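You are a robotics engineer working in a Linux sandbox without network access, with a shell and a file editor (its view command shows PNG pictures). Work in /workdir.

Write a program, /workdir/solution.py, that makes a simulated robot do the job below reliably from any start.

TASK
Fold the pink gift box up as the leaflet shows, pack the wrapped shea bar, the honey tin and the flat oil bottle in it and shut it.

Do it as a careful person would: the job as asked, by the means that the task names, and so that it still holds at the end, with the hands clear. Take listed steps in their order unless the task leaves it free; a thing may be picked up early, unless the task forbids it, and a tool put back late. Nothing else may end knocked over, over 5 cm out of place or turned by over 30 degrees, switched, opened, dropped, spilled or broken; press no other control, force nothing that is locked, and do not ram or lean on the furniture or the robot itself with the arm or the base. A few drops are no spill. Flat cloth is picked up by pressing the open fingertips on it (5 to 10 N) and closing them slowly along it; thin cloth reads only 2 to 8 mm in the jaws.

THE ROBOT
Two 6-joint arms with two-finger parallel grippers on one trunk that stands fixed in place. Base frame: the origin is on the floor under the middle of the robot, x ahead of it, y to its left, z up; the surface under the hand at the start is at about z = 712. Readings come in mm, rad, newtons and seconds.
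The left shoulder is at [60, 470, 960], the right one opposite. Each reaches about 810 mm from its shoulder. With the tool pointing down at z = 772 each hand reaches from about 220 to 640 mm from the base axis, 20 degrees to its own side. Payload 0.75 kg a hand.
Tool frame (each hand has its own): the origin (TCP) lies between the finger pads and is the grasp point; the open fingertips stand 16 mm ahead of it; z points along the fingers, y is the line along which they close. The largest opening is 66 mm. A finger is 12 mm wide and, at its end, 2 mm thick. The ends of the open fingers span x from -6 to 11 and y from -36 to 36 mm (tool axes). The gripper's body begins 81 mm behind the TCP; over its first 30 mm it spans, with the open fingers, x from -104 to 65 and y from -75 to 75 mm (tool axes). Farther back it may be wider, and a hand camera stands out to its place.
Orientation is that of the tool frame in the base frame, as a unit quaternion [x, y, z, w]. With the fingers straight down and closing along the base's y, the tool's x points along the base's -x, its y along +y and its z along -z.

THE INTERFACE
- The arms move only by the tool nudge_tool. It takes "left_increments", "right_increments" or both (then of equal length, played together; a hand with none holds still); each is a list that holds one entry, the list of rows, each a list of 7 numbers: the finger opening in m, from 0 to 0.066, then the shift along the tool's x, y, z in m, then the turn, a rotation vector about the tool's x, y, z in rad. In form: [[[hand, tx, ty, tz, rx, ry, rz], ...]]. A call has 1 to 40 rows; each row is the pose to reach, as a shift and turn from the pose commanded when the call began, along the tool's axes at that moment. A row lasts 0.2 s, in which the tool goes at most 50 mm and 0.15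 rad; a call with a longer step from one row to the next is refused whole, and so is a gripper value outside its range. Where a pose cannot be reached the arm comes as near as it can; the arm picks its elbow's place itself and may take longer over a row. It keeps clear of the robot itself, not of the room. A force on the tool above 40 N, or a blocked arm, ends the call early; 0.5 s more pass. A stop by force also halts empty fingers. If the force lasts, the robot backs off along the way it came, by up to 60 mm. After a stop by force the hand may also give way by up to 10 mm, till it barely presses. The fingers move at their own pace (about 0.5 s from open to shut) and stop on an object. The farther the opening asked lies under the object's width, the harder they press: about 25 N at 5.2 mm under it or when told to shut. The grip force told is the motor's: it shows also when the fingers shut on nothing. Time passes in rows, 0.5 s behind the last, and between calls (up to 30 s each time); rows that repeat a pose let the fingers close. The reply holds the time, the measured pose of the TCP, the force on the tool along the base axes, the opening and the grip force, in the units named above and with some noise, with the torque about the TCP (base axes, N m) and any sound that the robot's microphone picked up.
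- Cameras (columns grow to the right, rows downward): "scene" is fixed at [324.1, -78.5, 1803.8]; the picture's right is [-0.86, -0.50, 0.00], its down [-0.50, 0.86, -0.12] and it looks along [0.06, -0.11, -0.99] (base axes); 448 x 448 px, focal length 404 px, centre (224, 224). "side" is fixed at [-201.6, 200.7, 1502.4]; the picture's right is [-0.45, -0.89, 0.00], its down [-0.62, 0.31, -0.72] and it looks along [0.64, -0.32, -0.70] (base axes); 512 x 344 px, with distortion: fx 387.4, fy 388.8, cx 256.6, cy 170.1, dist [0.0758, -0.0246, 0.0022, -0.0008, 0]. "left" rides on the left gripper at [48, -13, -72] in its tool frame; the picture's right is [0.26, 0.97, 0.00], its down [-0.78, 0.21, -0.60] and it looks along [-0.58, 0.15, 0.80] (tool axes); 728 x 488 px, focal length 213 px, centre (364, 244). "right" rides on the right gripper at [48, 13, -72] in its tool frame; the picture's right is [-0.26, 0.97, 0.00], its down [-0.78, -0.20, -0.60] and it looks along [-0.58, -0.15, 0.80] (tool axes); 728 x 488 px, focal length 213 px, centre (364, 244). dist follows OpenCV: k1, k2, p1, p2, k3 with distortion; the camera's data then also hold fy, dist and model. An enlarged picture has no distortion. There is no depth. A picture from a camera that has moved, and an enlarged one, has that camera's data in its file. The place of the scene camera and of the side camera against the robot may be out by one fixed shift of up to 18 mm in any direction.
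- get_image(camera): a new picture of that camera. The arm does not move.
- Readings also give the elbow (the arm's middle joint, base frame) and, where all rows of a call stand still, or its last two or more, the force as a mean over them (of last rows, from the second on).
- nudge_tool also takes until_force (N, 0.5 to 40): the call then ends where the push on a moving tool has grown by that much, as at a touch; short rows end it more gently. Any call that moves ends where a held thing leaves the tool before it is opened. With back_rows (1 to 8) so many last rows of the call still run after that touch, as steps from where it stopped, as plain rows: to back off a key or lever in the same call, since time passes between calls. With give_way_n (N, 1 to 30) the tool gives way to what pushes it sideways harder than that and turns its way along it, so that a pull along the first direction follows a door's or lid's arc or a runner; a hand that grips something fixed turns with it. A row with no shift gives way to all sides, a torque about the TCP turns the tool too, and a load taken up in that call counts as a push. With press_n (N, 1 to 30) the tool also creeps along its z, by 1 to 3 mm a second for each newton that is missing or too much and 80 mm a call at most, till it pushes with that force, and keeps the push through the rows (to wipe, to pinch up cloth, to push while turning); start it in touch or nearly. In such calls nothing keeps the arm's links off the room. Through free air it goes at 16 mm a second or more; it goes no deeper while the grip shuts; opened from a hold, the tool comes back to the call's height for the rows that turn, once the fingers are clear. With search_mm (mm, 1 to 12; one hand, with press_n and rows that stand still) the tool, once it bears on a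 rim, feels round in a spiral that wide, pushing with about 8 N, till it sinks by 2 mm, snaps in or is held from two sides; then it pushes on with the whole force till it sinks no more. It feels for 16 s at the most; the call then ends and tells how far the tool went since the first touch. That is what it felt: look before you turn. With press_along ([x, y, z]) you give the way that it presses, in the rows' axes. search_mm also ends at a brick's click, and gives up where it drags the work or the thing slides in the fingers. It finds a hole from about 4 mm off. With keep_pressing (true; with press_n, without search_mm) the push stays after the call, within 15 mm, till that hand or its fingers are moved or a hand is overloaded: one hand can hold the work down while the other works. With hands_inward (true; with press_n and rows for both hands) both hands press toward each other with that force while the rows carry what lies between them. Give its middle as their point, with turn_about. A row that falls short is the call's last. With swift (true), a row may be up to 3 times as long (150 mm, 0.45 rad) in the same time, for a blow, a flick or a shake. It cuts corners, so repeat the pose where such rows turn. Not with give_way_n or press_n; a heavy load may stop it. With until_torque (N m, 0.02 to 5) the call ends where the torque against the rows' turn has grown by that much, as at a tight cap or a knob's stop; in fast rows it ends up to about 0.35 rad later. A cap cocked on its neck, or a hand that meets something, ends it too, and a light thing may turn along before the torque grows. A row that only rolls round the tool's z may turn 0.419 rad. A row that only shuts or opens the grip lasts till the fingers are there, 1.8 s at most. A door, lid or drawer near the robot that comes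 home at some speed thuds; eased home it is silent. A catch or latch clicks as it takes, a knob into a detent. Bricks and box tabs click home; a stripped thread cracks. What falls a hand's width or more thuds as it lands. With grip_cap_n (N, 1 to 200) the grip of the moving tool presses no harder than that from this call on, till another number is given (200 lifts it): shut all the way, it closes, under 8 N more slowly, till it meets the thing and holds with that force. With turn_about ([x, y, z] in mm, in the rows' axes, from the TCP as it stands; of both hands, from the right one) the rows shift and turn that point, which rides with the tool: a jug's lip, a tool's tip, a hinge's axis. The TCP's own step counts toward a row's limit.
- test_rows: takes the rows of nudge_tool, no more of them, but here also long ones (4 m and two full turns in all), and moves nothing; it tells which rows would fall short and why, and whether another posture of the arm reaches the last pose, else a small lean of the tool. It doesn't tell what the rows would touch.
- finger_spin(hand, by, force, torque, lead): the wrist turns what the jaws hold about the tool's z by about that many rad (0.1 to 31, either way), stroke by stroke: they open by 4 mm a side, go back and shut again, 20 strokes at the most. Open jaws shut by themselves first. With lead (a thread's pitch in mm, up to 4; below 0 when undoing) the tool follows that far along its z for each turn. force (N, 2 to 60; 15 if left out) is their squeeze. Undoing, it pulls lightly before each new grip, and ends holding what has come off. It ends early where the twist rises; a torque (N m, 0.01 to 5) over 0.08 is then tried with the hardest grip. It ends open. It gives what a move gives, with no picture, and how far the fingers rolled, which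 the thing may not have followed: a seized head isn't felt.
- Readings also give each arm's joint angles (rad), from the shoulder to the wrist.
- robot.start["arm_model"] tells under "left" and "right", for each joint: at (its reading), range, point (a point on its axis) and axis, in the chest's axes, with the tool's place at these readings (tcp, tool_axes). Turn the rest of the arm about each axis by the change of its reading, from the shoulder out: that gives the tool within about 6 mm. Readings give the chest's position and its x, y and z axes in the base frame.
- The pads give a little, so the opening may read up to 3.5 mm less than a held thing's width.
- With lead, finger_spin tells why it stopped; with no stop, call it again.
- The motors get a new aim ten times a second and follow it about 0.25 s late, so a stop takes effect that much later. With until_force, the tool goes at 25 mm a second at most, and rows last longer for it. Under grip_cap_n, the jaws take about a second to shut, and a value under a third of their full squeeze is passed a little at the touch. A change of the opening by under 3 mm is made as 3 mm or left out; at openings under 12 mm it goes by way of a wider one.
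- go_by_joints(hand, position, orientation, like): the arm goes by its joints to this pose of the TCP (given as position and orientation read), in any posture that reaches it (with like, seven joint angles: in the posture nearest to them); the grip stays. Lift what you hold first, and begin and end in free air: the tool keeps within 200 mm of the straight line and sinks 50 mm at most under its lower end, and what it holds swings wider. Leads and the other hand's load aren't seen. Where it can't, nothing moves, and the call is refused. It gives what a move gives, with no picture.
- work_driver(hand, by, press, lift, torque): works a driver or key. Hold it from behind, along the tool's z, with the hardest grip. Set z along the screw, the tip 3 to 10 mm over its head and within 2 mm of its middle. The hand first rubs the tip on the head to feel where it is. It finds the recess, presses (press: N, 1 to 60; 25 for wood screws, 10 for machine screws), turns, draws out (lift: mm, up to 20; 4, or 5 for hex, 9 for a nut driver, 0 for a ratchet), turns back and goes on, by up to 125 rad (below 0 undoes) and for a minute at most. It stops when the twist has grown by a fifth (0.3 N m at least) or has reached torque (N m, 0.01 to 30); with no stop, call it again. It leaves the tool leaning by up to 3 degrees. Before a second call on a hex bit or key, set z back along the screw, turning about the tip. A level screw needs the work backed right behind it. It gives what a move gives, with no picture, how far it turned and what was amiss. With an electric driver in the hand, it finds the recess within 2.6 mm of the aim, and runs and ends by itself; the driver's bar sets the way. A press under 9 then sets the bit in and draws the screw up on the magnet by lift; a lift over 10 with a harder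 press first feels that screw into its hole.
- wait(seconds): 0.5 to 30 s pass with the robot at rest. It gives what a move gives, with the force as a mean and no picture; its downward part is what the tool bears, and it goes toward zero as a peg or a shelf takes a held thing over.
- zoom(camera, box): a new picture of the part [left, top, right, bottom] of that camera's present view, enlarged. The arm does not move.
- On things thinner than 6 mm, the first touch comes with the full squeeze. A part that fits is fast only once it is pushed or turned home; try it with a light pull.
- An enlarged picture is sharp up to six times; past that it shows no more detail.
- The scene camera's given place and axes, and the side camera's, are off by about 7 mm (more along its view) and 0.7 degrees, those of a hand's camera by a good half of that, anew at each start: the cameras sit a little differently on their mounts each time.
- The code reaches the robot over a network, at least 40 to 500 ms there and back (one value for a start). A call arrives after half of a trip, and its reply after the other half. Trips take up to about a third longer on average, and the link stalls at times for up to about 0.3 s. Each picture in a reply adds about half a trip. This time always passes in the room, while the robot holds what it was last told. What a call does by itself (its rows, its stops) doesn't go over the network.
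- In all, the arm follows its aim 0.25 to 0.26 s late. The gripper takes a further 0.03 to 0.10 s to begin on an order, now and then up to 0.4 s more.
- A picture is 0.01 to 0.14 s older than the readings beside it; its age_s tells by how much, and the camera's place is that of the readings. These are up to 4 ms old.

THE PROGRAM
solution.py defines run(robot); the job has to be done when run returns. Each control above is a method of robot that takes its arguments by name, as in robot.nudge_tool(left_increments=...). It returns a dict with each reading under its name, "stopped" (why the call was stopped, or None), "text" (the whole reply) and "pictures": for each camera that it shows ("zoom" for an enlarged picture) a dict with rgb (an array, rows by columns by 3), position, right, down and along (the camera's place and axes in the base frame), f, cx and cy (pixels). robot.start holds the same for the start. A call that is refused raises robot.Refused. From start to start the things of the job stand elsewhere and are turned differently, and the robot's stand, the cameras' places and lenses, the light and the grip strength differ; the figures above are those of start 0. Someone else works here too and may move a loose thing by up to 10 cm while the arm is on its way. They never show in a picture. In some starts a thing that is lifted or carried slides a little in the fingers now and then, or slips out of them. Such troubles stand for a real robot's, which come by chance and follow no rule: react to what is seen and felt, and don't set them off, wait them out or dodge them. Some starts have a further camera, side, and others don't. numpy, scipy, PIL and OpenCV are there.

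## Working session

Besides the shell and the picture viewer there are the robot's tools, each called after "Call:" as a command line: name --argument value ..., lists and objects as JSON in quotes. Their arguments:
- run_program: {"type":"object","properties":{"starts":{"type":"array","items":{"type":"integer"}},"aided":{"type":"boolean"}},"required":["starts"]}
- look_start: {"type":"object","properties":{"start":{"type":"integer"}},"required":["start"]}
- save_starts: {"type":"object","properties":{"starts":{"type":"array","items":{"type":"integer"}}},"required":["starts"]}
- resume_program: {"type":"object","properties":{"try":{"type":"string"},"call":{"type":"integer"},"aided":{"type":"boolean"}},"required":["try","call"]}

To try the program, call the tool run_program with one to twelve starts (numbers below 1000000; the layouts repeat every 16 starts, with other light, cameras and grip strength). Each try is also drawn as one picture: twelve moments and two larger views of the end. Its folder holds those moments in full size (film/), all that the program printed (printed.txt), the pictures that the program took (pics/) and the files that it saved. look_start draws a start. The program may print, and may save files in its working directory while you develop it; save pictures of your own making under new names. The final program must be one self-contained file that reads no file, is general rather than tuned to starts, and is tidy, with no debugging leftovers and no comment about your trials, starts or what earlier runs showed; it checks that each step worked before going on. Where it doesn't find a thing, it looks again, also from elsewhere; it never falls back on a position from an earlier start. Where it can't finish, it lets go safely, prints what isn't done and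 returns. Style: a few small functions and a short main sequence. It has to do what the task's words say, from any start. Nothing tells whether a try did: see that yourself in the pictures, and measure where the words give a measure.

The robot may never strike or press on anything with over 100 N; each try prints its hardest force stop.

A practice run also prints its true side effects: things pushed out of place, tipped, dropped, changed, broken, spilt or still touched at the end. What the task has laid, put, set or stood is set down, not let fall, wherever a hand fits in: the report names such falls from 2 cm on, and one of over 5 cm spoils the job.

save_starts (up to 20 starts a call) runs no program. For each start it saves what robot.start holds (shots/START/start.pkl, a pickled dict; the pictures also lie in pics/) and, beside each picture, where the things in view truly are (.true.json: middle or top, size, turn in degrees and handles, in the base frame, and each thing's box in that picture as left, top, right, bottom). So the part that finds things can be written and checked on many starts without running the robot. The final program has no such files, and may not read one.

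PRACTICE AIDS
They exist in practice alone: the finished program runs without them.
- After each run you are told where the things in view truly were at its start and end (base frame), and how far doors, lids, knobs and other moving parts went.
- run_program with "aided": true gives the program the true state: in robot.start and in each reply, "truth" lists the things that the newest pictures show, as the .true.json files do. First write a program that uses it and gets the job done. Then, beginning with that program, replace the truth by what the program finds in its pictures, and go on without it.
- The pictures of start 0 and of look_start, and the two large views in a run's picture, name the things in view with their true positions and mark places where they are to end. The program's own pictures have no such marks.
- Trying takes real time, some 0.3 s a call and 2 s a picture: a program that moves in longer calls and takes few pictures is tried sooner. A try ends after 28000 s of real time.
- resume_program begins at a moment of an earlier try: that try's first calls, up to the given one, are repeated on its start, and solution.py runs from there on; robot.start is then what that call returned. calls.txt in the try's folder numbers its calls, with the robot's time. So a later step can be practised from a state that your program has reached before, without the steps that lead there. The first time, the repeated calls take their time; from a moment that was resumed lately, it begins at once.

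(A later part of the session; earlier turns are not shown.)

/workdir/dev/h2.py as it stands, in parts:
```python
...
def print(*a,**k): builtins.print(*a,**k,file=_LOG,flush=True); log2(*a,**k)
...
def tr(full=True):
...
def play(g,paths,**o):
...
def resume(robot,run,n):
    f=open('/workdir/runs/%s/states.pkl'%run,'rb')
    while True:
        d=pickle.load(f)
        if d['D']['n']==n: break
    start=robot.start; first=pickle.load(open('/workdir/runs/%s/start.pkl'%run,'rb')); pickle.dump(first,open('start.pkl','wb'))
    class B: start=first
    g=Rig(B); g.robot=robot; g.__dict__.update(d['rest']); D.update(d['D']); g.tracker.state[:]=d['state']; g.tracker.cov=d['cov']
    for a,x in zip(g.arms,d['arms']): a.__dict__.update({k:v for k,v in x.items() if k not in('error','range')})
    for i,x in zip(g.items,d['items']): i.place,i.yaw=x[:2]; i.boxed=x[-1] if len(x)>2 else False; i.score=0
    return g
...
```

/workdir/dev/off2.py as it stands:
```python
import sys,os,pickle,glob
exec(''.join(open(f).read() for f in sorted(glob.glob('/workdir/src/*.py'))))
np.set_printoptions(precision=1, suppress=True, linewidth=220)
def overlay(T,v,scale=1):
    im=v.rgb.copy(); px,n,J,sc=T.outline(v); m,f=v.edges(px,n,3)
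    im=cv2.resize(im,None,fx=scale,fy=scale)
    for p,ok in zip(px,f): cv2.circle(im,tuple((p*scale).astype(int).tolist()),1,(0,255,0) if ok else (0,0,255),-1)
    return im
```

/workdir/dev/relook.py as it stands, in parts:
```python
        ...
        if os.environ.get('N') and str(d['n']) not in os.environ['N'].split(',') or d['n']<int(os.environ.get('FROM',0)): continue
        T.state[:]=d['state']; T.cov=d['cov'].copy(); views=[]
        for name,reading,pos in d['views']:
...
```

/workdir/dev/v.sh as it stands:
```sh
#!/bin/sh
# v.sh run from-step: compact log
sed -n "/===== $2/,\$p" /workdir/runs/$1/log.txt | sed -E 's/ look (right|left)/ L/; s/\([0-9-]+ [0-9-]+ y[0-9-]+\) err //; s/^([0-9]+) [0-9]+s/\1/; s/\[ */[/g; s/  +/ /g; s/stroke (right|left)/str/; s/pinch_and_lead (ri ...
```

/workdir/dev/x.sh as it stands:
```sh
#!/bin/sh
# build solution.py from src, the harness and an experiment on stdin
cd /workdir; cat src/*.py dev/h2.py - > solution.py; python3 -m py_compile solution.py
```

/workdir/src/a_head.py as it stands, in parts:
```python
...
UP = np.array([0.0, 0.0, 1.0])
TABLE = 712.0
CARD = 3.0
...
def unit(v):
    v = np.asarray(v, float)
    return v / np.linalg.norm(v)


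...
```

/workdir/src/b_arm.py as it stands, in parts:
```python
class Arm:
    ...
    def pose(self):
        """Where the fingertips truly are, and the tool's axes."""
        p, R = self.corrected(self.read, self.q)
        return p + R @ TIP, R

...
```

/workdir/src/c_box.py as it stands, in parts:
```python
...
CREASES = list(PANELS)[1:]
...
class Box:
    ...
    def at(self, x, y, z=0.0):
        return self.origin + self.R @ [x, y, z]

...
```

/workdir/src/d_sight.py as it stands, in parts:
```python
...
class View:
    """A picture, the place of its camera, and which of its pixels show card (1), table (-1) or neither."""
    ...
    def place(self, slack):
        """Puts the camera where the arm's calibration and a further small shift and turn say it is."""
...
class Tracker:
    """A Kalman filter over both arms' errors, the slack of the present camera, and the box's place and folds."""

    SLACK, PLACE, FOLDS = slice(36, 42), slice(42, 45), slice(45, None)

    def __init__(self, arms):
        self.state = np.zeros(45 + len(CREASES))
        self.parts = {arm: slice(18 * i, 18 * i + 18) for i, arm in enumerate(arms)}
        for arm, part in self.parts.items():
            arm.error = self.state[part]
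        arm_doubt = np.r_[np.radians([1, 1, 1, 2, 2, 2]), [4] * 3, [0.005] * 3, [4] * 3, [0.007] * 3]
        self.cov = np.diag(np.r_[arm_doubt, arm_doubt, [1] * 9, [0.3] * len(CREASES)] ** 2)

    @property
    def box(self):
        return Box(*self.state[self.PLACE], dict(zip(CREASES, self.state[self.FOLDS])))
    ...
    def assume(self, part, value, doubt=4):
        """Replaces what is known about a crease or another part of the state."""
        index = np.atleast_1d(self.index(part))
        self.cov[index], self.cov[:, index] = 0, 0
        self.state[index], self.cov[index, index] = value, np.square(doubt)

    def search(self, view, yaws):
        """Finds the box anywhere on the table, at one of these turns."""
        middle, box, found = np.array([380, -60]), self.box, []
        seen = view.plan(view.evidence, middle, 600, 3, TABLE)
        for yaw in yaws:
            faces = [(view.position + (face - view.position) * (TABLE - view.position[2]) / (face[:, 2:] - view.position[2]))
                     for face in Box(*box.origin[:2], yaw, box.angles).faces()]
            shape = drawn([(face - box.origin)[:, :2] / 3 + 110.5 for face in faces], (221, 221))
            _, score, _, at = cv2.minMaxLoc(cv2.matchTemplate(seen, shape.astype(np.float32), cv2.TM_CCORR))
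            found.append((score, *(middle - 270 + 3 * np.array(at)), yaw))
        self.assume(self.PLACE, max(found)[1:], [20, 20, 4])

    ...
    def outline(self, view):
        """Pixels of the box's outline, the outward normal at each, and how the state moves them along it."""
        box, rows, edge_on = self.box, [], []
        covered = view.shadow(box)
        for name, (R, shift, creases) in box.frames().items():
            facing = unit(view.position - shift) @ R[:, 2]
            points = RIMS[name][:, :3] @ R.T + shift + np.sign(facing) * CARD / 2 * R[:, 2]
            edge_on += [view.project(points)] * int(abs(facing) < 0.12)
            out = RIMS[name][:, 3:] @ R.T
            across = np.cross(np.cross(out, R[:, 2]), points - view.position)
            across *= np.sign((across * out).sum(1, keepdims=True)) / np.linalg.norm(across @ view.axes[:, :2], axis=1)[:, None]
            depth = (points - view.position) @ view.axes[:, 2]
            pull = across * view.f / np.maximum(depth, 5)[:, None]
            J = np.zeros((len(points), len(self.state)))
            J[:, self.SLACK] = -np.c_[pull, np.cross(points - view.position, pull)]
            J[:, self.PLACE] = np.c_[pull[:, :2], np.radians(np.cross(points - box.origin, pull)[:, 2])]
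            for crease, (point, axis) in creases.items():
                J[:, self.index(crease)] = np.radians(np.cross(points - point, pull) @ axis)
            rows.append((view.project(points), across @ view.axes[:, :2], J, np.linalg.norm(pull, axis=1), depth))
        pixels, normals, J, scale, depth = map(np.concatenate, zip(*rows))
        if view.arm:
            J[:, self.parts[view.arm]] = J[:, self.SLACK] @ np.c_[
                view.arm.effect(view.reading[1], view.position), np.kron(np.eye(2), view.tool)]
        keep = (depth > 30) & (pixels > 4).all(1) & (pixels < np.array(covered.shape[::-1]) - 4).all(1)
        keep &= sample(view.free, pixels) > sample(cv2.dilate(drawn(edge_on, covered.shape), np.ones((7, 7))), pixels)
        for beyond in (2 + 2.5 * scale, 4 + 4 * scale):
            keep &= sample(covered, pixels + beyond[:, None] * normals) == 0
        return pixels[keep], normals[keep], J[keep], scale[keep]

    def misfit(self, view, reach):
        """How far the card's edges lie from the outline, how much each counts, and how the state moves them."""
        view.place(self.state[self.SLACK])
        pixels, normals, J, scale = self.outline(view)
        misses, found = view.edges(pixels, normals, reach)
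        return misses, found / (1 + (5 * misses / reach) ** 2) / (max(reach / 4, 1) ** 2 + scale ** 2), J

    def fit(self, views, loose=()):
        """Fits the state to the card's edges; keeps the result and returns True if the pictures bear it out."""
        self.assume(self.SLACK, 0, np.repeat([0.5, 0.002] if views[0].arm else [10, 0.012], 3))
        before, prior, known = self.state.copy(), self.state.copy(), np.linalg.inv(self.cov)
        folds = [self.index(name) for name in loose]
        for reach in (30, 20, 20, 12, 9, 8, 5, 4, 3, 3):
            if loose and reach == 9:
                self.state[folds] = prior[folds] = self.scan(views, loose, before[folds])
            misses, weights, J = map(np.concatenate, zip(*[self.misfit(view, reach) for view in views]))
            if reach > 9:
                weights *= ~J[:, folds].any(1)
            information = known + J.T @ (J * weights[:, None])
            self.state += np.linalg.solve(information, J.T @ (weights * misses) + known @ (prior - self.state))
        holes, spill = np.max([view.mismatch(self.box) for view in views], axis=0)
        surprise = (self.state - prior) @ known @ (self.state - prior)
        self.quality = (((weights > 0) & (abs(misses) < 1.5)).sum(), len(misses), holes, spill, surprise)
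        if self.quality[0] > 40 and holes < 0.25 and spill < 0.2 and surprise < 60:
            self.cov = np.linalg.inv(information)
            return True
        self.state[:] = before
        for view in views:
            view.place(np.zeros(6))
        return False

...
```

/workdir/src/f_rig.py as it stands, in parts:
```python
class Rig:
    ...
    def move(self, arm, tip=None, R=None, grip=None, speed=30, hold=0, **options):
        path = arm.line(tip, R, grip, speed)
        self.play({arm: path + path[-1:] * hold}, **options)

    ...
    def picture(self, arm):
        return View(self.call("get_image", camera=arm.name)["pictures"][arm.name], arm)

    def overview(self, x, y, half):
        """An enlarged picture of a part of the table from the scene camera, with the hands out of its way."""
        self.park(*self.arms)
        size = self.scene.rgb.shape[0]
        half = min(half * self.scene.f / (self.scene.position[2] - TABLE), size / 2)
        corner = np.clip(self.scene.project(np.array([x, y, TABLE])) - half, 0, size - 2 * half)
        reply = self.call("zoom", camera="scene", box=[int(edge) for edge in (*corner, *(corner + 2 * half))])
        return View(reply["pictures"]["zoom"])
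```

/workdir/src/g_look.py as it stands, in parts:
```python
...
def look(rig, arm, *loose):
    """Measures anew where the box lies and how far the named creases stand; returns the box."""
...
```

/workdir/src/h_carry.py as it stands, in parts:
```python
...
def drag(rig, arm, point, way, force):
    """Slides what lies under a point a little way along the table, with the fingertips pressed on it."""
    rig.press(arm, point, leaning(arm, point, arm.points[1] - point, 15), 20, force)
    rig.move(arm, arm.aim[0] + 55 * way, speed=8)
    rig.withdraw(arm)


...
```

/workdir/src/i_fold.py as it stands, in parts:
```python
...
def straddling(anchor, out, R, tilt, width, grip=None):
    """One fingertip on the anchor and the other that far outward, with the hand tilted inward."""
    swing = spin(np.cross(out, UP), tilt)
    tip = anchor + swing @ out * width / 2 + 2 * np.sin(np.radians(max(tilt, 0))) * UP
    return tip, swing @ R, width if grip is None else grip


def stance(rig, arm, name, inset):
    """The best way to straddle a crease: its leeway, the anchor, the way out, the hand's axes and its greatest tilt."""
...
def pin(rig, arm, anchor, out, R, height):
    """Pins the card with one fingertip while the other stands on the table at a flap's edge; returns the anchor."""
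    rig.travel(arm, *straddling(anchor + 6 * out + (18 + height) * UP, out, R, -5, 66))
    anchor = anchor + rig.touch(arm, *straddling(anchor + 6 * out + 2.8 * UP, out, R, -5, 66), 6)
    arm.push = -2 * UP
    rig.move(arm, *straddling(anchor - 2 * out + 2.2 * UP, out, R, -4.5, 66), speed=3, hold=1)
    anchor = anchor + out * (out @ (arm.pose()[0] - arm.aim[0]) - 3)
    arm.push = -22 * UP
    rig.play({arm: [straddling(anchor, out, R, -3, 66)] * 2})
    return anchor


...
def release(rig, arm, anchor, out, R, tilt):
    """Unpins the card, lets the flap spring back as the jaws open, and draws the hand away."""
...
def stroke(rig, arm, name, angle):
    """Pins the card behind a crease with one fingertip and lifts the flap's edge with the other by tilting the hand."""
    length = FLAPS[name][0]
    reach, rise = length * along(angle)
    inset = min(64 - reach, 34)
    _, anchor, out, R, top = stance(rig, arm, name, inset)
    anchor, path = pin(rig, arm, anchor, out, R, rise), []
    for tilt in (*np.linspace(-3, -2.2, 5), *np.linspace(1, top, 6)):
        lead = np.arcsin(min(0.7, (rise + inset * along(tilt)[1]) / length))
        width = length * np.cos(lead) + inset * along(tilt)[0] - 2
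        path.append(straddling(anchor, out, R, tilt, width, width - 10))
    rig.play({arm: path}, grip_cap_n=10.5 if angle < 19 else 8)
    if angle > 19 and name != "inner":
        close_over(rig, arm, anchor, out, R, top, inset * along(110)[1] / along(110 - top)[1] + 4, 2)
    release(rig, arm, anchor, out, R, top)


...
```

```bash
cd /workdir; python3 - <<'E'
import sys; sys.path.insert(0,'dev'); from ed import *
f='src/d_sight.py'
sub(f,'''    """A Kalman filter over both arms' errors, the slack of the present camera, and the box's place and folds."""

    SLACK, PLACE, FOLDS = slice(36, 42), slice(42, 45), slice(45, None)

    def __init__(self, arms):
        self.state = np.zeros(45 + len(CREASES))
''','''    """A Kalman filter over both arms' errors, a hand camera's slack, the box's place and folds, and the scene camera."""

    SLACK, PLACE, FOLDS, SCENE = slice(36, 42), slice(42, 45), slice(45, -6), slice(-6, None)

    def __init__(self, arms):
        self.state = np.zeros(51 + len(CREASES))
''')
sub(f,'''[1] * 9, [0.3] * len(CREASES)] ** 2)''','''[1] * 9, [0.3] * len(CREASES), [12] * 3, [0.012] * 3] ** 2)''')
sub(f,'''    def search(self, view, yaws):
        """Finds the box anywhere on the table, at one of these turns."""
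''','''    def place(self, view):
        view.place(self.state[self.SLACK if view.arm else self.SCENE])

    def search(self, view, yaws):
        """Finds the box anywhere on the table, at one of these turns."""
''')
sub(f,'''            J[:, self.SLACK] = -np.c_[''','''            J[:, self.SLACK if view.arm else self.SCENE] = -np.c_[''')
sub(f,'''        view.place(self.state[self.SLACK])
        pixels''','''        self.place(view)
        pixels''')
sub(f,'''np.repeat([0.5, 0.002] if views[0].arm else [10, 0.012], 3))''','''np.repeat([0.5, 0.002], 3))''')
sub(f,'''            view.place(np.zeros(6))
        return False''','''            self.place(view)
        return False''')
sub('src/f_rig.py','''        return View(reply["pictures"]["zoom"])''','''        view = View(reply["pictures"]["zoom"])
        self.tracker.place(view)
        return view''')
sub('dev/h2.py',"g.tracker.state[:]=d['state']; g.tracker.cov=d['cov']","k=len(d['state']); g.tracker.state[:k]=d['state']; g.tracker.cov[:k,:k]=d['cov']")
sub('dev/relook.py',"T.state[:]=d['state']; T.cov=d['cov'].copy();","k=len(d['state']); T.state[:k]=d['state']; T.cov[:k,:k]=d['cov'];")
E
dev/v.sh 078_start18 2 120 | cut -c1-1200; awk '$1>=84 && $1<=112' runs/078_start18/log2.txt | grep -v "travel\|fit" | cut -c1-150; dev/v.sh 078_start21 2 120 | head -5 | cut -c1-1500
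```

```text
===== 2 fetch_blank call 75 193s real 81s (463 -35 713 y-170 t0)
75 L RS LS [-3.5 -2.2] -0.6 RS=1/0 LS=-1/0; 82 L RS [-3. -1.8] -0.4 RS=0/0; 87 str RS 0 ; 97 L RS [-4.1 -2.1] -0.4 RS=11/13; 102 str RS 11 ; 111 L RS [-3.3 -2.2] 0.2 RS=16/19; 115 str RS 16 ; 124 L RS [-4.3 -2.7] 0.1 RS=18/22; 128 str RS 18 ; 137 L RS [-4.3 -4.2] -0.4 RS=19/23; 141 str RS 19 ; 150 L RS [-5.2 -3.5] -0.5 RS=20/23; 154 str RS 20 ; 165 L RS [-6.3 -3.2] -0.5 RS=22/26; 170 str RS 22 ; 180 L RS [-6.4 -3.9] -0.2 RS=28/26; 185 str RS 28 ; 195 L RS [-6.8 -3.8] -0.1 RS=24/26; 200 str RS 24 ; 
Trouble bringing the blank within reach a flap does not stay up
218 L RS LS RAISED Failed('the right camera cannot be brought there') (552 -26 714 y-169 t0) LS=1 RS=26
Trouble bringing the blank within reach the right camera cannot be brought there
225 L RS LS RAISED Failed('the right camera cannot be brought there') (552 -26 714 y-169 t0) LS=1 RS=26
Trouble bringing the blank within reach the right camera cannot be brought there
GAVE UP; 
===== end call 232 564s real 235s (552 -26 714 y-169 t0) LS=1 RS=26

90 R 247s touch/pin [110.5  45.3   8.5] e [ 0.8  1.3 -1.4] F [-2 -4  2] w 66.1 0N 
91 R 248s touch/pin [111.1  46.    3.4] e [1.4 2.  0.5] F [-4 -2 15] w 66.1 0N 
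92 R 250s pin/stroke [108.1  43.8   3.2] e [ 6.4 -0.2  0.1] F [-7 -8  9] w 66.1 0N 
93 R 251s pin/stroke [108.5  44.    2.3] e [ 1.3 -0.   0.5] F [ 2  3 21] w 65.0 0N 
94 R 253s stroke/fold_flap [102.1  43.7  16.6] e [ 2.3 -0.3 -2.6] F [-10  -8  26] w 52.4 7N (462 -34 713 y-170 t0) RS=38
95 R 255s release/stroke [92.2 40.7 27.6] e [-4.7 -3.3  8. ] F [ 4  3 -1] w 53.6 0N (468 -31 714 y-170 t0) RS=13
96 R 256s release/stroke [101.7  43.1  28. ] e [-1.1 -0.9  1.8] F [ 5  5 -2] w 66.1 0N 
97 R 258s release/stroke [89.1 43.4 70.1] e [-1.7 -0.6  3.1] F [ 0  0 -3] w 66.1 0N 
87 257s stroke right RS 0 
97 275s look right RS (463 -33 y190) err [-4.1 -2.1] -0.4 RS=11/13
104 R 282s touch/pin [108.   25.5   9.6] e [-0.7  3.5 -0.3] F [-2 -4  1] w 66.1 0N 
105 R 284s touch/pin [109.5  26.9   3.4] e [0.7 4.9 0.4] F [-3 -4 14] w 66.1 0N 
106 R 285s pin/stroke [105.6  22.7   3.2] e [4.8 0.7 0.2] F [-7 -6  7] w 66.1 0N 
107 R 286s pin/stroke [105.6  23.2   1.9] e [1.  1.2 0.2] F [ 1  1 24] w 65.4 0N 
108 R 289s stroke/fold_flap [100.1  22.7  13.8] e [ 1.6  0.7 -2.3] F [-4 -3 27] w 52.4 8N (467 -31 713 y-170 t0) RS=46
109 R 291s release/stroke [92.9 20.1 23.3] e [-2.7 -1.9  6.4] F [ 0 -1 -1] w 52.1 0N (472 -29 713 y-171 t0) RS=19
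110 R 292s release/stroke [101.2  20.8  24.4] e [-0.6 -1.2  1.4] F [ 5  5 -2] w 66.1 0N 
111 R 294s release/stroke [89.8 21.5 66.6] e [-2.3 -0.5  1.6] F [ 0  0 -2] w 66.1 0N 
102 293s stroke right RS 11 
111 301s look right RS (468 -31 y189) err [-3.3 -2.2] 0.2 RS=16/19
===== 2 fetch_blank call 65 195s real 79s (469 -172 713 y-174 t0)
65 L RS LS [3.3 1.6] 0.1 RS=1/0 LS=-1/0; 69 L RS [2.4 1.4] 0.0 RS=0/0; 73 str RS 0 ; 82 L RS [1.9 0.9] -0.0 RS=2/1; 86 str RS 2 ; 95 L RS [2.6 0.8] 0.0 RS=2/1; 99 str RS 2 ; 108 L RS [1.7 0.8] -0.2 RS=1/1; 112 str RS 1 ; 121 L RS [1.8 1. ] -0.3 RS=1/1; 125 str RS 1 ; 134 L RS [2.4 0.9] 0.4 RS=1/1; 138 str RS 1 ; 147 L RS [2. 0.4] 0.3 RS=2/1; 151 str RS 2 ; 160 L RS [2.5 0.8] 0.1 RS=0/1; 164 str RS 0 ; 173 L RS [2.5 0.1] -0.0 RS=1/1; 177 str RS 1 ; 
Trouble bringing the blank within reach a flap does not stay up
193 L RS LS [3.2 0.1] 0.0 RS=14/15 LS=-1/0; 197 L RS [2.8 0.2] -0.0 RS=12/15; 201 str RS 12 ; 210 L RS [1.9 0.1] -0.6 RS=19/24; 214 str RS 19 ; 224 L RS [1.7 0.5] -0.6 RS=24/29; 228 str RS 24 ; 238 L RS [0.7 0. ] -0.4 RS=37/35; 242 str RS 37 ; 253 L RS [-0.5 1.1] -0.2 RS=55/52; 258 crease right RS 55 ; 271 L RS [-0.5 0.8] -0.3 RS=81/81; 276 L [-0.1 0.8] -0.2; 278 pinch 66 56 ; 284 L [-0.8 1.1] -0.1; 
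===== 3 fold_sides call 286 728s real 293s (385 -106 714 y180 t0) LS=1 RS=81
```

```bash
cd /workdir; awk '($1>=74 && $1<=95)||($1>=168 && $1<=252)' runs/078_start21/log2.txt | grep -E "pin/|stroke/|close_over" | grep -v travel | cut -c1-125; dev/v.sh 078_start21 6 120 | head -4 | cut -c1-1500;  dev/v.sh 078_start24 5 150 | head -9 | cut -c1-1100
```

```text
77 R 228s pin/stroke [111.    2.8   3.2] e [ 9.3  2.8 -0.5] F [-12  -8  16] w 66.0 0N 
78 R 229s pin/stroke [111.2   3.2   2.7] e [1.2 3.2 0.3] F [ 2  0 27] w 65.3 0N 
79 R 232s stroke/fold_flap [102.9   3.   16.2] e [ 0.2  3.  -3.6] F [-7 -5 25] w 48.6 0N (467 -172 713 y-174 t0) RS=1
90 R 256s pin/stroke [111.7   3.    3.3] e [10.1  3.  -0.5] F [-11  -9  17] w 66.0 1N 
91 R 257s pin/stroke [112.1   3.3   2.7] e [1.3 3.3 0.2] F [ 2 -1 32] w 65.3 0N 
92 R 260s stroke/fold_flap [103.3   3.1  16. ] e [-0.   3.1 -4. ] F [-7 -6 24] w 46.5 0N (467 -171 713 y-174 t0)
168 R 421s pin/stroke [111.3   1.6   3.8] e [ 9.6  1.6 -0.2] F [-10  -6  13] w 66.0 1N 
169 R 422s pin/stroke [111.7   2.    3.3] e [1.4 2.  0.6] F [ 4  0 28] w 65.0 0N 
170 R 426s stroke/fold_flap [104.8   1.8  16.3] e [ 1.8  1.8 -3.9] F [-8 -6 25] w 46.5 0N (474 -166 713 y-175 t0)
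181 R 450s pin/stroke [109.    1.6   3.9] e [ 7.4  1.6 -0.4] F [-8 -5  8] w 66.0 1N 
182 R 451s pin/stroke [109.5   2.1   3.4] e [1.4 2.1 0.4] F [ 2  1 23] w 65.3 0N 
183 R 454s stroke/fold_flap [102.2   2.   18.1] e [ 1.5  2.  -2.4] F [-8 -7 27] w 53.8 9N (475 -165 713 y-175 t0) RS=39
205 R 505s pin/stroke [105.4   0.2   4.2] e [ 4.7  0.2 -0.3] F [-5 -4  6] w 66.0 0N 
206 R 506s pin/stroke [105.2   0.7   3.4] e [0.8 0.7 0.3] F [ 3  4 21] w 65.1 0N 
207 R 509s stroke/fold_flap [99.7  1.  17. ] e [ 3.5  1.  -3.1] F [-9 -7 27] w 49.8 7N RS=54
218 R 534s pin/stroke [108.6   2.    3.5] e [ 9.6  2.  -0.4] F [-11  -9  16] w 66.0 1N 
219 R 535s pin/stroke [108.9   2.4   2.9] e [1.2 2.4 0.4] F [ 1 -2 29] w 65.4 0N 
220 R 538s stroke/fold_flap [99.9  2.4 16.3] e [ 1.3  2.4 -2.8] F [-8 -7 28] w 47.6 9N (487 -162 713 y-175 t0) RS=56
232 R 566s pin/stroke [106.7   1.4   3.3] e [ 9.3  1.4 -0.3] F [-12  -8  15] w 66.0 0N 
233 R 567s pin/stroke [106.8   1.7   2.7] e [1.1 1.7 0.4] F [ 3  1 29] w 65.5 0N 
234 R 570s stroke/fold_flap [97.5  1.6 15.3] e [ 1.7  1.6 -3. ] F [-10  -8  26] w 44.9 4N (498 -161 713 y-176 t0) RS=66
246 R 597s pin/stroke [99.2  0.   3.3] e [ 7.3  0.  -0.2] F [-8 -6 10] w 66.0 0N 
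247 R 598s pin/stroke [99.3  0.8  2.6] e [1.1 0.8 0.4] F [ 2  1 23] w 65.1 0N 
248 R 601s stroke/fold_flap [89.4  1.1 14.5] e [ 0.5  1.1 -4. ] F [-10  -8  25] w 42.6 0N (513 -160 713 y-177 t0) RS=80
249 R 603s close_over/stroke [83.8  1.1 11.6] e [ 2.7  1.1 -2.4] F [-12  -8  28] w 30.2 0N RS=97
===== 6 crease_lid call 642 1685s real 853s (385 -16 714 y-180 t0) LS=90 RS=90 LFE=90 RFE=90 LBE=83 RBE=81 FW=89 WT=87 I
642 L [-0.6 3.5] 0.5; 644 hold left 0 ; 648 L RW [-0.9 0.3] 0.0 RW=-0/0; 652 str RW 0 ; 661 L RW [-0.5 1.1] 0.0 RW=16/20; 665 str RW 16 ; 674 L RW [0. 0.9] 0.1 RW=36/35; 678 str RW 36 ; 689 L RW [-0. 0.8] 0.2 RW=58/57; 693 crease right RW 58 ; 705 L RW [-0.3 0.7] 0.3 RW=85/87; 709 L LW [-0.5 0.5] 0.6 LW=0/0; 714 str LW 0 ; 723 L LW [-1.3 0.6] 0.7 LW=4/5; 727 str LW 4 ; 736 L LW [-0.8 0.4] 0.2 LW=27/25; 740 str LW 27 ; 751 L LW [-0.9 0.7] 0.6 LW=27/26; 755 str LW 27 ; 766 L LW [0.1 0.3] 0.2 LW=26/26; 770 str LW 26 ; 781 L LW [-0.5 0.7] -0.1 LW=26/26; 785 str LW 26 ; 796 L LW [0.1 0.2] 0.1 LW=27/26; 800 str LW 27 ; 811 L LW [-0.9 0.6] 0.4 LW=27/26; 815 str LW 27 ; 826 L LW [-0.5 -0.1] 0.3 LW=27/26; 830 str LW 27 ; 
Trouble creasing the lid's wings and flap a flap does not stay up
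852 L [-0.2 2.2] -0.2; 854 hold left 0 ; 859 L RW [0.2 1. ] -0.1 RW=85/87; 863 crease right RW 85 ; 875 L RW [0.2 0.8] -0.1 RW=93/92; 879 L LW [-0. 1.] -0.1 LW=25/26; 883 str LW 25 ; 894 L LW [-0.4 0.9] -0.2 LW=58/57; 898 crease right LW 58 ; 911 L LW [-1.7 0.7] -0.1 LW=91/91; 915 L FLAP [-0.3 0.6] -0.4 FLAP=-2/0; 921 str FLAP 0 ; 931 L FLAP [-0.3 1.6] -0.4 FLAP=13/18; 936 str FLAP 13 ; 946 L FLAP [-0.5 1.5] -0.4 FLAP=28/28; 951 str FLAP 28 ; 963 L FLAP [-0.9 0.7] -0.3 FLAP=59/57; 968 crease right FLAP 59 ; 980 L FLAP [-1.2 -1.5] -0.3 FLAP=75/72; 
===== 5 lock_front call 362 1030s real 555s (357 -21 714 y-180 t0) LS=82 RS=82 LFE=86 RFE=86 LBE=84 RBE=84 FW=1
362 L IW [5.6 -3.3] 0.5 IW=-3/0; 366 str IW 0 ; 375 L IW [5.5 -3.2] 0.4 IW=-2/0; 379 str IW 0 ; 388 L IW [5. -3.] 0.3 IW=1/5; 392 str IW 0 ; 401 L IW [5.4 -3.1] 0.3 IW=2/8; 405 str IW 0 ; 414 L IW [5.3 -2.8] 0.3 IW=3/10; 
418 str IW 1 RAISED Stopped('stopped in row 1 (left hand): the held thing left the tool; the commanded pose is now the measured one') (357 -21 714 y-1
Trouble locking the front wall stopped in row 1 (left hand): the held thing left the tool; the commanded pose is now the measured o
436 L FW IW [5.3 -1.1] 0.1 FW=1/-0 IW=10/10; 440 hold right 190 ; 445 L IW [4.8 -2.8] 0.3 IW=9/10; 451 str IW 6 ; 460 L IW [5.5 -2.8] 0.2 IW=8/12; 464 str IW 6 ; 473 L IW [5.6 -2.1] 0.0 IW=11/16; 477 str IW 9 ; 486 L IW [5.5 -2.8] -0.0 IW=11/16; 490 str IW 9 ; 499 L IW [5.8 -2.8] 0.0 IW=12/19; 503 str IW 10 ; 512 L IW [5.7 -2.5] -0.0 IW=13/20; 516 str IW 11 ; 525 L IW [5.6 -2.9] -0.0 IW=12/20; 529 str IW 10 ; 538 L IW [5.7 -3.2] 0.0 IW=15/23; 542 str IW 13 ; 551 L IW [5.6 -3. ] -0.0 IW=16/24; 555 str IW 15 ; 
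Trouble locking the front wall a flap does not stay up
575 L FW IW [5. -1.8] -0.4 FW=0/-0 IW=25/25; 579 hold right 190 ; 584 L IW [5.1 -2.4] -0.1 IW=22/25; 588 str IW 20 ; 597 L IW [5.3 -3. ] -0.0 IW=22/26; 601 str IW 20 ; 610 L IW [5.5 -2.8] -0.0 IW=23/27; 614 str IW 21 ; 623 L IW [5.3 -2.7] -0.0 IW=26/29; 628 L [4.5 -1.5] -0.3; 633 hold right 35 ; 638 roll_front_in (373 -6 715 y179 t1) LS=90 RS=90 LFE=90 RFE=90 LBE=84 RBE=80 FW=90 WT=29 IW=132 BW=1; 657 L [3. -1.3] -0.3 WT=60/28 IW=120/133; 
 TEXT 669 ['heard: click, click']
657 press_tabs_home (378 -6 714 y-180 t0) LS=90 RS=90 LFE=90 RFE=90 LBE=84 RBE=80 FW=90 WT=91 IW=90; 687 L FW [3.9 -4. ] 0.1 FW=89/89; 
```

```bash
cd /workdir; awk '($1>=727 && $1<=764)||($1>=883 && $1<=893)' runs/078_start21/log2.txt | grep -E "pin|stroke/|close_over|release" | grep -v travel | cut -c1-125; echo; awk '($1>=150 && $1<=168)' runs/078_start18/log2.txt | grep -E "pin|stroke/|close_over|release" | grep -v travel | cut -c1-135; echo;  awk '($1>=366 && $1<=424)' runs/078_start24/log2.txt | grep -E "pin/|stroke/" | grep -v travel | cut -c1-125; grep -h "stroke/fold" runs/078_start23/log2.txt | cut -c1-125
```

```text
729 R 1894s touch/pin [-95.5 200.7   9.6] e [ 0.8  0.7 -0.3] F [ 0 -1  0] w 66.0 0N 
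730 R 1896s touch/pin [-94.9 201.1   4. ] e [1.4 1.1 1.1] F [-6 -3 12] w 65.5 0N LID=2
731 R 1898s pin/stroke [-88.2 200.2   4.3] e [0.  0.2 0.6] F [ 5  2 -2] w 66.0 0N 
732 R 1899s pin/stroke [-88.3 200.4   2.4] e [-1.   0.4  0. ] F [ 2  0 25] w 65.7 0N LID=0
733 R 1903s stroke/fold_flap [-78.5 205.8  17.3] e [-0.   5.8 -1.7] F [8 1 8] w 48.2 4N (383 -17 713 y178 t0) LW=49
734 R 1905s release/stroke [-90.8 198.4  37.3] e [-15.5  -1.6  18.1] F [ 1  0 -2] w 48.6 0N (383 -18 713 y178 t0) LID=4 LW=25
735 R 1906s release/stroke [-97.9 198.3  44.1] e [-15.   -1.7  16.8] F [ 0  0 -3] w 65.7 0N 
736 R 1908s release/stroke [-86.  198.3  85.4] e [-15.1  -1.7  17.2] F [ 3  2 -1] w 65.7 0N 
742 R 1932s touch/pin [-106.4  198.2   26.4] e [-14.2  -1.8  16.5] F [-3 -1  0] w 66.0 0N 
743 R 1933s touch/pin [-105.5  199.4   13.7] e [-13.4  -0.6  10.8] F [0 0 1] w 66.0 0N 
744 R 1936s pin/stroke [-99.2 197.9  29.1] e [-15.   -2.1  15.7] F [ 4  3 -2] w 66.0 0N 
745 R 1937s pin/stroke [-98.9 205.9   3.9] e [-0.6  5.9 -8.2] F [-3 -2  2] w 66.0 0N (383 -18 714 y178 t0) LID=1
746 R 1940s stroke/fold_flap [-87.2 209.2  20.2] e [ 0.2  9.2 -7.4] F [ 3  2 -3] w 42.0 0N (382 -19 714 y176 t0) LID=3 LW=26
747 R 1941s close_over/stroke [-82.6 208.8  17.9] e [-1.7  8.8 -6. ] F [ 2  2 -1] w 33.0 0N 
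749 R 1945s release/stroke [-92.9 198.2  41.1] e [-14.7  -1.8  16.8] F [ 0 -1 -3] w 30.0 0N LID=4
750 R 1948s release/stroke [-108.4  198.4   55.7] e [-14.6  -1.6  16.8] F [-1 -1 -2] w 65.9 0N 
751 R 1949s release/stroke [-95.9 198.6  96.1] e [-14.1  -1.4  16.4] F [ 2  2 -1] w 65.9 0N 
757 R 1972s touch/pin [-106.3  198.5   25.3] e [-14.2  -1.5  15.3] F [-4 -4  2] w 65.7 0N 
758 R 1974s touch/pin [-104.4  199.5   12.2] e [-12.3  -0.5   9.3] F [0 0 1] w 65.7 0N 
759 R 1976s pin/stroke [-99.7 197.2  27. ] e [-15.6  -2.8  15.1] F [ 5  3 -3] w 65.7 0N 
760 R 1977s pin/stroke [-99.1 204.6   3.4] e [-0.3  4.6 -7.1] F [-5 -4  2] w 65.4 0N LID=1
761 R 1980s stroke/fold_flap [-88.8 208.6  17.3] e [-0.8  8.6 -8.7] F [ 3  2 -2] w 41.5 0N (381 -19 714 y175 t0) LID=2
762 R 1981s close_over/stroke [-83.9 207.6  15.6] e [-2.8  7.6 -6.5] F [2 2 0] w 32.9 0N 
764 R 1985s release/stroke [-94.3 197.7  38.4] e [-15.6  -2.3  15.7] F [-1  0 -2] w 29.9 0N LID=4
885 R 2291s touch/pin [-89.5 200.7   9.5] e [ 3.2  0.7 -0.4] F [-2 -1  1] w 66.0 0N 
886 R 2293s touch/pin [-88.5 201.5   4.3] e [4.2 1.5 1.4] F [-3 -4 12] w 65.7 0N LID=2
887 R 2294s pin/stroke [-84.8 200.7   4.7] e [-0.1  0.7  0.7] F [ 4  2 -2] w 66.0 0N 
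888 R 2296s pin/stroke [-84.6 201.2   2.6] e [-0.7  1.2 -0.1] F [ 1  0 25] w 65.5 0N LID=0
889 R 2299s stroke/fold_flap [-73.3 202.6  16.3] e [-0.4  2.6 -1.8] F [ 6  2 10] w 43.8 3N LW=85
890 R 2300s close_over/stroke [-68.7 203.1  12.8] e [-1.4  3.1 -2.1] F [ 4 -1 20] w 32.2 0N LW=102
892 R 2304s release/stroke [-70.1 200.9  18.2] e [-5.2  0.9  2.8] F [ 2  0 -1] w 33.5 1N LID=3 LW=99
893 R 2306s release/stroke [-79.8 200.8  29.7] e [-0.2  0.8  0.6] F [-1  0 -2] w 66.0 0N LID=4 LW=57

150 R 372s release/stroke [92.6 42.9 64.5] e [-1.  -1.1  2.4] F [ 0  0 -2] w 66.1 0N 
156 R 390s touch/pin [106.7  45.2   9.3] e [-0.2  1.2 -0.6] F [-3 -3  2] w 65.7 0N 
157 R 391s touch/pin [107.3  46.1   2.6] e [ 0.4  2.1 -0.3] F [-3 -4 12] w 65.7 0N 
158 R 392s pin/stroke [103.5  43.5   2.4] e [ 4.6 -0.5  0.1] F [-7 -6  8] w 66.1 1N 
159 R 394s pin/stroke [103.9  44.    1.7] e [1.3 0.  0.7] F [ 1  2 23] w 65.0 0N 
160 R 397s stroke/fold_flap [99.  43.8 10.1] e [ 1.5 -0.2 -2.2] F [-9 -8 23] w 49.8 3N (515 -17 713 y-171 t0) RS=50
161 R 398s close_over/stroke [98.4 43.5  9.8] e [ 8.  -0.5 -0.2] F [-5 -4 30] w 49.8 9N 
163 R 402s release/stroke [93.8 40.7 17.6] e [ 0.5 -3.3  4.6] F [ 1  1 -1] w 50.2 0N (529 -13 714 y-171 t0) RS=26
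164 R 403s release/stroke [100.7  43.8  20.4] e [-0.3 -0.2  1.4] F [ 5  5 -2] w 66.1 0N 
165 R 404s release/stroke [92.6 43.2 64.2] e [-0.9 -0.8  2.3] F [ 0  1 -3] w 66.1 0N 

370 L 1048s pin/stroke [   1.5 -146.2    1.8] e [ 1.5 -6.8 -0.8] F [-6  8  9] w 66.0 2N 
371 L 1049s pin/stroke [   1.4 -147.     1.6] e [ 1.4 -1.8  0.4] F [ 4 -4 26] w 65.2 0N FW=0
372 L 1052s stroke/fold_flap [   1.1 -138.3   15.4] e [ 1.1 -0.4 -3.3] F [-6  9 26] w 48.8 0N (357 -21 713 y-180 t0) WT=1
383 L 1072s pin/stroke [   3.1 -147.6    1.5] e [ 3.1 -8.2 -0.9] F [-9 11 12] w 66.0 1N 
384 L 1073s pin/stroke [   3.3 -148.3    1.6] e [ 3.3 -1.6  0.6] F [ 1 -2 27] w 65.6 0N 
385 L 1077s stroke/fold_flap [   2.9 -138.7   16. ] e [ 2.9  0.7 -2.5] F [-6  8 26] w 52.0 9N (357 -21 713 y-180 t0) WT=15 IW
396 L 1098s pin/stroke [   1.3 -149.4    1.4] e [  1.3 -10.   -0.8] F [-8 11 14] w 66.0 0N 
397 L 1099s pin/stroke [   1.3 -149.8    1.3] e [ 1.3 -1.4  0.4] F [-2  0 28] w 65.6 0N 
398 L 1102s stroke/fold_flap [   0.8 -139.7   15.7] e [ 0.8  1.4 -2.8] F [-4  6 23] w 50.4 6N (357 -21 713 y-180 t0) WT=14 IW
409 L 1123s pin/stroke [   3.3 -148.8    1.6] e [ 3.3 -9.4 -0.4] F [-9 12 16] w 66.0 1N 
410 L 1124s pin/stroke [   3.2 -149.4    1.5] e [ 3.2 -1.6  0.8] F [-1 -1 34] w 65.6 0N WT=0
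411 L 1128s stroke/fold_flap [   2.3 -139.1   15.6] e [ 2.3  1.4 -2.6] F [-7  8 26] w 50.4 4N (357 -21 713 y-180 t0) WT=13 IW
422 L 1148s pin/stroke [   3.8 -150.2    1.4] e [  3.8 -10.8  -0.7] F [-9 12 16] w 66.0 0N 
423 L 1149s pin/stroke [   4.  -150.7    1.4] e [ 4.  -1.4  0.7] F [-2 -3 32] w 65.6 0N WT=0
424 L 1152s stroke/fold_flap [   3.  -139.7   15.1] e [ 3.   2.2 -3.1] F [-5  6 24] w 49.2 32N WT=6 IW=30
81 R 226s stroke/fold_flap [100.4   1.8  20.2] e [ 4.9  1.8 -0.9] F [-6 -6 28] w 57.1 7N (376 -154 713 y150 t0) RS=41
94 R 253s stroke/fold_flap [97.6  1.5 19.5] e [ 5.1  1.5 -1.4] F [-4 -2 23] w 52.2 5N (375 -153 713 y150 t0) RS=60
107 R 280s stroke/fold_flap [91.4  1.6 17.1] e [ 1.1  1.6 -3.2] F [-4 -2 21] w 45.8 0N (386 -158 713 y150 t0) RS=77
185 R 498s stroke/fold_flap [-91.1  46.1  18.2] e [ 3.   2.1 -3.4] F [ 6  4 10] w 49.1 0N (384 -116 713 y178 t0) LS=11
198 R 526s stroke/fold_flap [-93.7  49.7  19.3] e [-1.5  5.7 -1.9] F [7 2 7] w 51.1 5N (380 -117 713 y177 t0) LS=50
211 R 558s stroke/fold_flap [-90.9  46.9  18.8] e [-0.7  2.9 -1.3] F [8 4 8] w 47.4 5N (378 -117 714 y176 t0) LS=68
225 R 593s stroke/fold_flap [-78.5  45.6  16.5] e [ 3.5  1.6 -4.1] F [ 6  3 11] w 42.8 0N (376 -117 713 y175 t0) LS=91
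374 L 1018s stroke/fold_flap [   1.  -139.7   16.9] e [ 1.   0.7 -2.6] F [-8  9 25] w 51.7 8N (365 -33 713 y180 t0) WT=15 IW=
387 L 1042s stroke/fold_flap [   1.1 -136.2   17.7] e [ 1.1  0.7 -1.8] F [-8  9 26] w 54.7 8N (365 -33 713 y180 t0) WT=13 IW=
400 L 1066s stroke/fold_flap [   0.7 -136.4   17.2] e [ 0.7 -1.3 -2. ] F [-9 11 27] w 51.2 10N WT=9 IW=43
413 L 1091s stroke/fold_flap [   3.3 -135.    16.5] e [ 3.3  1.2 -2.2] F [-7  9 24] w 49.4 9N WT=9 IW=48
426 L 1114s stroke/fold_flap [  -0.4 -132.5   15.9] e [-0.4  1.4 -2.6] F [-5  8 25] w 48.1 3N WT=8 IW=56
439 L 1137s stroke/fold_flap [   2.1 -130.6   15.4] e [ 2.1  2.8 -2.8] F [-7  8 25] w 45.7 1N (365 -33 713 y179 t0) WT=7 IW=6
524 R 1320s stroke/fold_flap [ 84.8 201.3  19.8] e [ 4.9  1.3 -1.2] F [-8 -6 28] w 54.4 8N RW=49
537 R 1347s stroke/fold_flap [ 76.2 201.4  16.9] e [ 0.7  1.4 -2.5] F [-3 -2 20] w 44.2 0N RW=84
550 R 1373s stroke/fold_flap [ 70.6 199.2  16.8] e [-0.6 -0.8 -3.3] F [-4 -2 23] w 45.4 0N RW=92
587 R 1458s stroke/fold_flap [-75.5 201.9  16.5] e [ 4.1  1.9 -4.1] F [ 2  1 11] w 45.1 0N (382 -22 713 y179 t0) LW=7
600 R 1492s stroke/fold_flap [-77.5 205.4  17.7] e [ 0.4  5.4 -2.6] F [7 1 6] w 48.0 4N (380 -22 713 y177 t0) LW=51
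613 R 1526s stroke/fold_flap [-72.6 202.2  16.7] e [ 1.5  2.2 -2.4] F [5 2 8] w 43.2 1N LW=86
652 R 1626s stroke/fold_flap [  0.9 257.3  19.1] e [ 0.9  3.5 -1.5] F [-6 -7 27] w 55.2 8N FLAP=51
667 R 1662s stroke/fold_flap [  2.7 250.6  15.7] e [ 2.7  0.4 -3.8] F [-5 -4 24] w 43.1 0N FLAP=83
682 R 1699s stroke/fold_flap [  3.6 241.1  17.2] e [ 3.6 -0.2 -3.5] F [-6 -5 24] w 47.8 0N FLAP=91
```

```bash
cd /workdir; grep -E "^ *73[2-4][ :.]" runs/078_start21/calls.txt | cut -c1-200; grep -c . runs/078_start21/printed.txt; dev/x.sh <<'E'
def show(g,a,lab,out):
    p,R=a.pose(); b=g.box; y=R[:,1]*np.sign(R[:,1]@out); f=lambda q:'(%.1f %.1f)'%((q-b.origin)@out,q[2]-TABLE)
    print(lab,'in',f(p-y*a.width/2),'out',f(p+y*a.width/2),'tilt %.1f'%np.degrees(np.arcsin(y[2])),'w',a.width,'N',a.squeeze,'F %.0f %.0f'%(a.force@out,a.force[2]),tr())
def run(robot):
    g=resume(robot,'078_start21',73); arm=g.right; name=('side',1); length=48.3; inset=15.7
    for t0,t1 in ((-3,-2.2),(-2,-1.4),(-4,-3)):
        _, anchor, out, R, top = stance(g, arm, name, inset)
        anchor=pin(g,arm,anchor,out,R,0); show(g,arm,'pin',out)
        for tilt in np.linspace(t0,t1,4):
            g.play({arm:[straddling(anchor,out,R,tilt,62,52)]},grip_cap_n=10.5); show(g,arm,'  %.1f'%tilt,out)
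        g.picture(arm)
        release(g,arm,anchor,out,R,0)
E
```

```text
732 1898.9 s nudge_tool
733 1902.8 s nudge_tool
734 1904.6 s nudge_tool
0
```

Call:
resume_program --try "078_start21" --call 73 --aided true

```text
start 21: the program ran to its end; ended at 274 s after 39 calls; force stops 0; side effects: none; picture: runs/079_start21/film.png
truly, at the start (base frame, mm): pink gift box middle [469.0, -172.0, 713.0], turned -174.0 degrees; wrapped shea bar middle [427.0, 109.0, 722.0], turned 54.0 degrees; pink gift box inside top [469.0, -173.0, 715.0], turned -174.0 degrees; honey tin middle [339.0, 54.0, 722.0], turned -173.0 degrees; flat oil bottle middle [513.0, 140.0, 721.0], turned 146.0 degrees; pink gift box right side middle [359.0, -183.0, 713.0], turned to 0.0 degrees (shut 90.0, open 0.0); pink gift box right back ear middle [369.0, -278.0, 713.0], turned to 0.0 degrees (shut 90.0, open 0.0); pink gift box right front ear middle [349.0, -87.0, 713.0], turned to -0.0 degrees (shut 90.0, open 0.0); pink gift box back wall middle [479.0, -267.0, 713.0], turned to -0.0 degrees (shut 90.0, open 0.0); pink gift box front wall middle [459.0, -77.0, 713.0], turned to -0.0 degrees (shut 90.0, open 0.0); pink gift box right lid wing middle [389.0, -371.0, 713.0], turned to 0.0 degrees (shut 90.0, open 0.0); pink gift box wall top middle [456.0, -49.0, 713.0], turned to -0.0 degrees (shut 90.0, open 0.0); pink gift box lid middle [489.0, -357.0, 713.0], turned to -0.0 degrees (shut 90.0, open 0.0); pink gift box inner wall middle [453.0, -23.0, 713.0], turned to 0.0 degrees (shut 90.0, open 0.0); pink gift box left side middle [579.0, -160.0, 713.0], turned to 0.0 degrees (shut 90.0, open 0.0); pink gift box left back ear middle [589.0, -255.0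, 713.0], turned to 0.0 degrees (shut 90.0, open 0.0)
truly, at the end (base frame, mm): pink gift box middle [471.0, -168.0, 713.0], turned -174.0 degrees; wrapped shea bar middle [574.0, 218.0, 722.0], turned -175.0 degrees; pink gift box inside top [471.0, -170.0, 715.0], turned -174.0 degrees; honey tin middle [499.0, 222.0, 722.0], turned -146.0 degrees; flat oil bottle middle [513.0, 140.0, 721.0], turned 146.0 degrees; pink gift box right side middle [361.0, -180.0, 714.0], turned to 0.1 degrees (shut 90.0, open 0.0); pink gift box right back ear middle [371.0, -275.0, 714.0], turned to 0.2 degrees (shut 90.0, open 0.0); pink gift box right front ear middle [350.0, -84.0, 714.0], turned to 0.1 degrees (shut 90.0, open 0.0); pink gift box front wall middle [460.0, -73.0, 714.0], turned to 0.0 degrees (shut 90.0, open 0.0); pink gift box back wall middle [481.0, -263.0, 713.0], turned to 0.0 degrees (shut 90.0, open 0.0); pink gift box wall top middle [457.0, -46.0, 714.0], turned to -0.0 degrees (shut 90.0, open 0.0); pink gift box inner wall middle [454.0, -19.0, 714.0], turned to -0.0 degrees (shut 90.0, open 0.0); pink gift box right lid wing middle [392.0, -367.0, 714.0], turned to 0.0 degrees (shut 90.0, open 0.0); pink gift box lid middle [491.0, -353.0, 714.0], turned to 0.0 degrees (shut 90.0, open 0.0); pink gift box left side middle [581.0, -156.0, 713.0], turned to -0.0 degrees (shut 90.0, open 0.0); pink gift box left back ear middle [591.0, -251.0, 714.0], turned to 0.0 degrees (shut 90.0, open 0.0)
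truly, parts that move: pink gift box right side turns from 90 (shut) to 0 (open) degrees: 0 at the start, 0 to 1.7 on the way, 0.1 at the end; pink gift box right back ear turns from 90 (shut) to 0 (open) degrees: 0 at the start, 0 to 0.2 on the way, 0.2 at the end; pink gift box right front ear turns from 90 (shut) to 0 (open) degrees: -0 at the start, -0 to 0.1 on the way, 0.1 at the end; pink gift box back wall turns from 90 (shut) to 0 (open) degrees: -0 at the start, -0 to 0.1 on the way, 0 at the end; pink gift box front wall turns from 90 (shut) to 0 (open) degrees: -0 at the start, -0 to 0.1 on the way, 0 at the end; pink gift box right lid wing turns from 90 (shut) to 0 (open) degrees: 0 at the start, 0 to 0 on the way, 0 at the end; pink gift box wall top turns from 90 (shut) to 0 (open) degrees: -0 at the start, -0 to -0 on the way, -0 at the end; pink gift box lid turns from 90 (shut) to 0 (open) degrees: -0 at the start, -0.1 to -0 on the way, 0 at the end
```

```bash
cd /workdir; cat runs/079_start21/log.txt | cut -c1-200; ls runs/079_start21/pics | grep png
```

```text
pin in (78.7 4.0) out (144.0 1.2) tilt -2.5 w 65.4 N 0.1 F -3 27 (469 -172 713 y-174 t0)
  -3.0 in (81.9 3.7) out (140.6 1.3) tilt -2.4 w 58.8 N 8.8 F 6 31 (467 -172 713 y-174 t0)
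  -2.7 in (82.8 3.6) out (136.9 1.4) tilt -2.4 w 54.2 N 4.4 F 4 25 (466 -172 713 y-174 t0)
  -2.5 in (82.8 3.6) out (136.9 1.4) tilt -2.4 w 54.2 N 4.8 F 4 25 (466 -172 713 y-174 t0)
  -2.2 in (82.8 3.6) out (136.8 1.9) tilt -1.8 w 54.1 N 4.6 F 4 24 (466 -172 713 y-174 t0) RS=1
pin in (76.1 4.6) out (141.1 1.3) tilt -2.9 w 65.1 N 0.0 F -2 25 (470 -171 714 y-174 t0) RS=1
  -2.0 in (79.1 3.6) out (132.5 1.8) tilt -1.9 w 53.4 N 3.5 F 2 24 (470 -171 713 y-174 t0) RS=1
  -1.8 in (79.1 3.5) out (132.4 1.7) tilt -1.9 w 53.4 N 3.8 F 3 25 (470 -171 713 y-174 t0) RS=1
  -1.6 in (79.1 3.6) out (132.5 2.1) tilt -1.6 w 53.4 N 4.3 F 4 23 (470 -171 713 y-174 t0) RS=2
  -1.4 in (79.0 3.5) out (132.4 2.1) tilt -1.5 w 53.4 N 3.9 F 4 24 (470 -171 713 y-174 t0) RS=2
pin in (78.4 4.3) out (143.6 1.2) tilt -2.7 w 65.3 N 0.1 F -4 25 (475 -171 714 y-175 t0) RS=1
  -4.0 in (89.5 3.8) out (143.4 1.2) tilt -2.8 w 54.0 N 3.3 F 4 34 (469 -169 713 y-174 t0)
  -3.7 in (90.5 3.6) out (143.2 1.1) tilt -2.7 w 52.8 N 6.5 F 10 31 (468 -169 713 y-173 t0)
  -3.3 in (90.7 3.6) out (141.5 1.3) tilt -2.5 w 50.8 N 0.0 F 10 30 (468 -169 713 y-173 t0)
  -3.0 in (89.9 3.7) out (141.6 1.8) tilt -2.1 w 51.7 N 0.1 F 11 31 (469 -169 713 y-174 t0)
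096_right.png
107_right.png
121_right.png
136_right.png
```

```bash
cd /workdir; python3 - <<'E'
import sys; sys.path.insert(0,'dev'); from ed import *
f='src/i_fold.py'
sub(f,'''    arm.push = -2 * UP
    rig.move(arm, *straddling(anchor - 2 * out + 2.2 * UP, out, R, -4.5, 66), speed=3, hold=1)
    anchor = anchor + out * (out @ (arm.pose()[0] - arm.aim[0]) - 3)
''','''    arm.push = -2 * UP - 4 * out
    rig.move(arm, *straddling(anchor + 2 * out + 2.9 * UP, out, R, -4.5, 66), speed=2, hold=1)
    anchor = anchor + out * (out @ (arm.pose()[0] - arm.aim[0]) + 1)
''')
sub(f,'''    _, anchor, out, R, top = stance(rig, arm, name, inset)
    anchor, path = pin(rig, arm, anchor, out, R, rise), []
    for tilt in (*np.linspace(-3, -2.2, 5), ''','''    _, planned, out, R, top = stance(rig, arm, name, inset)
    anchor, path = pin(rig, arm, planned, out, R, rise), []
    inset -= max(0, (anchor - planned) @ out)
    for tilt in (*np.linspace(-2.7, -2, 5), ''')
E
dev/x.sh <<'E'
def run(robot):
    g=resume(robot,'078_start21',73); arm=g.right
    stroke(g,arm,('side',1),0)
    for f in (6,12,20):
        b=look(g,arm,('side',1))
        drag(g,arm,b.at(40,40,CARD),unit([-1,0.3,0]),f)
        g.tracker.assume(Tracker.PLACE,g.tracker.state[Tracker.PLACE],[20,20,5])
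    b=look(g,arm,('side',1))
E
```

```text
(no output)
```

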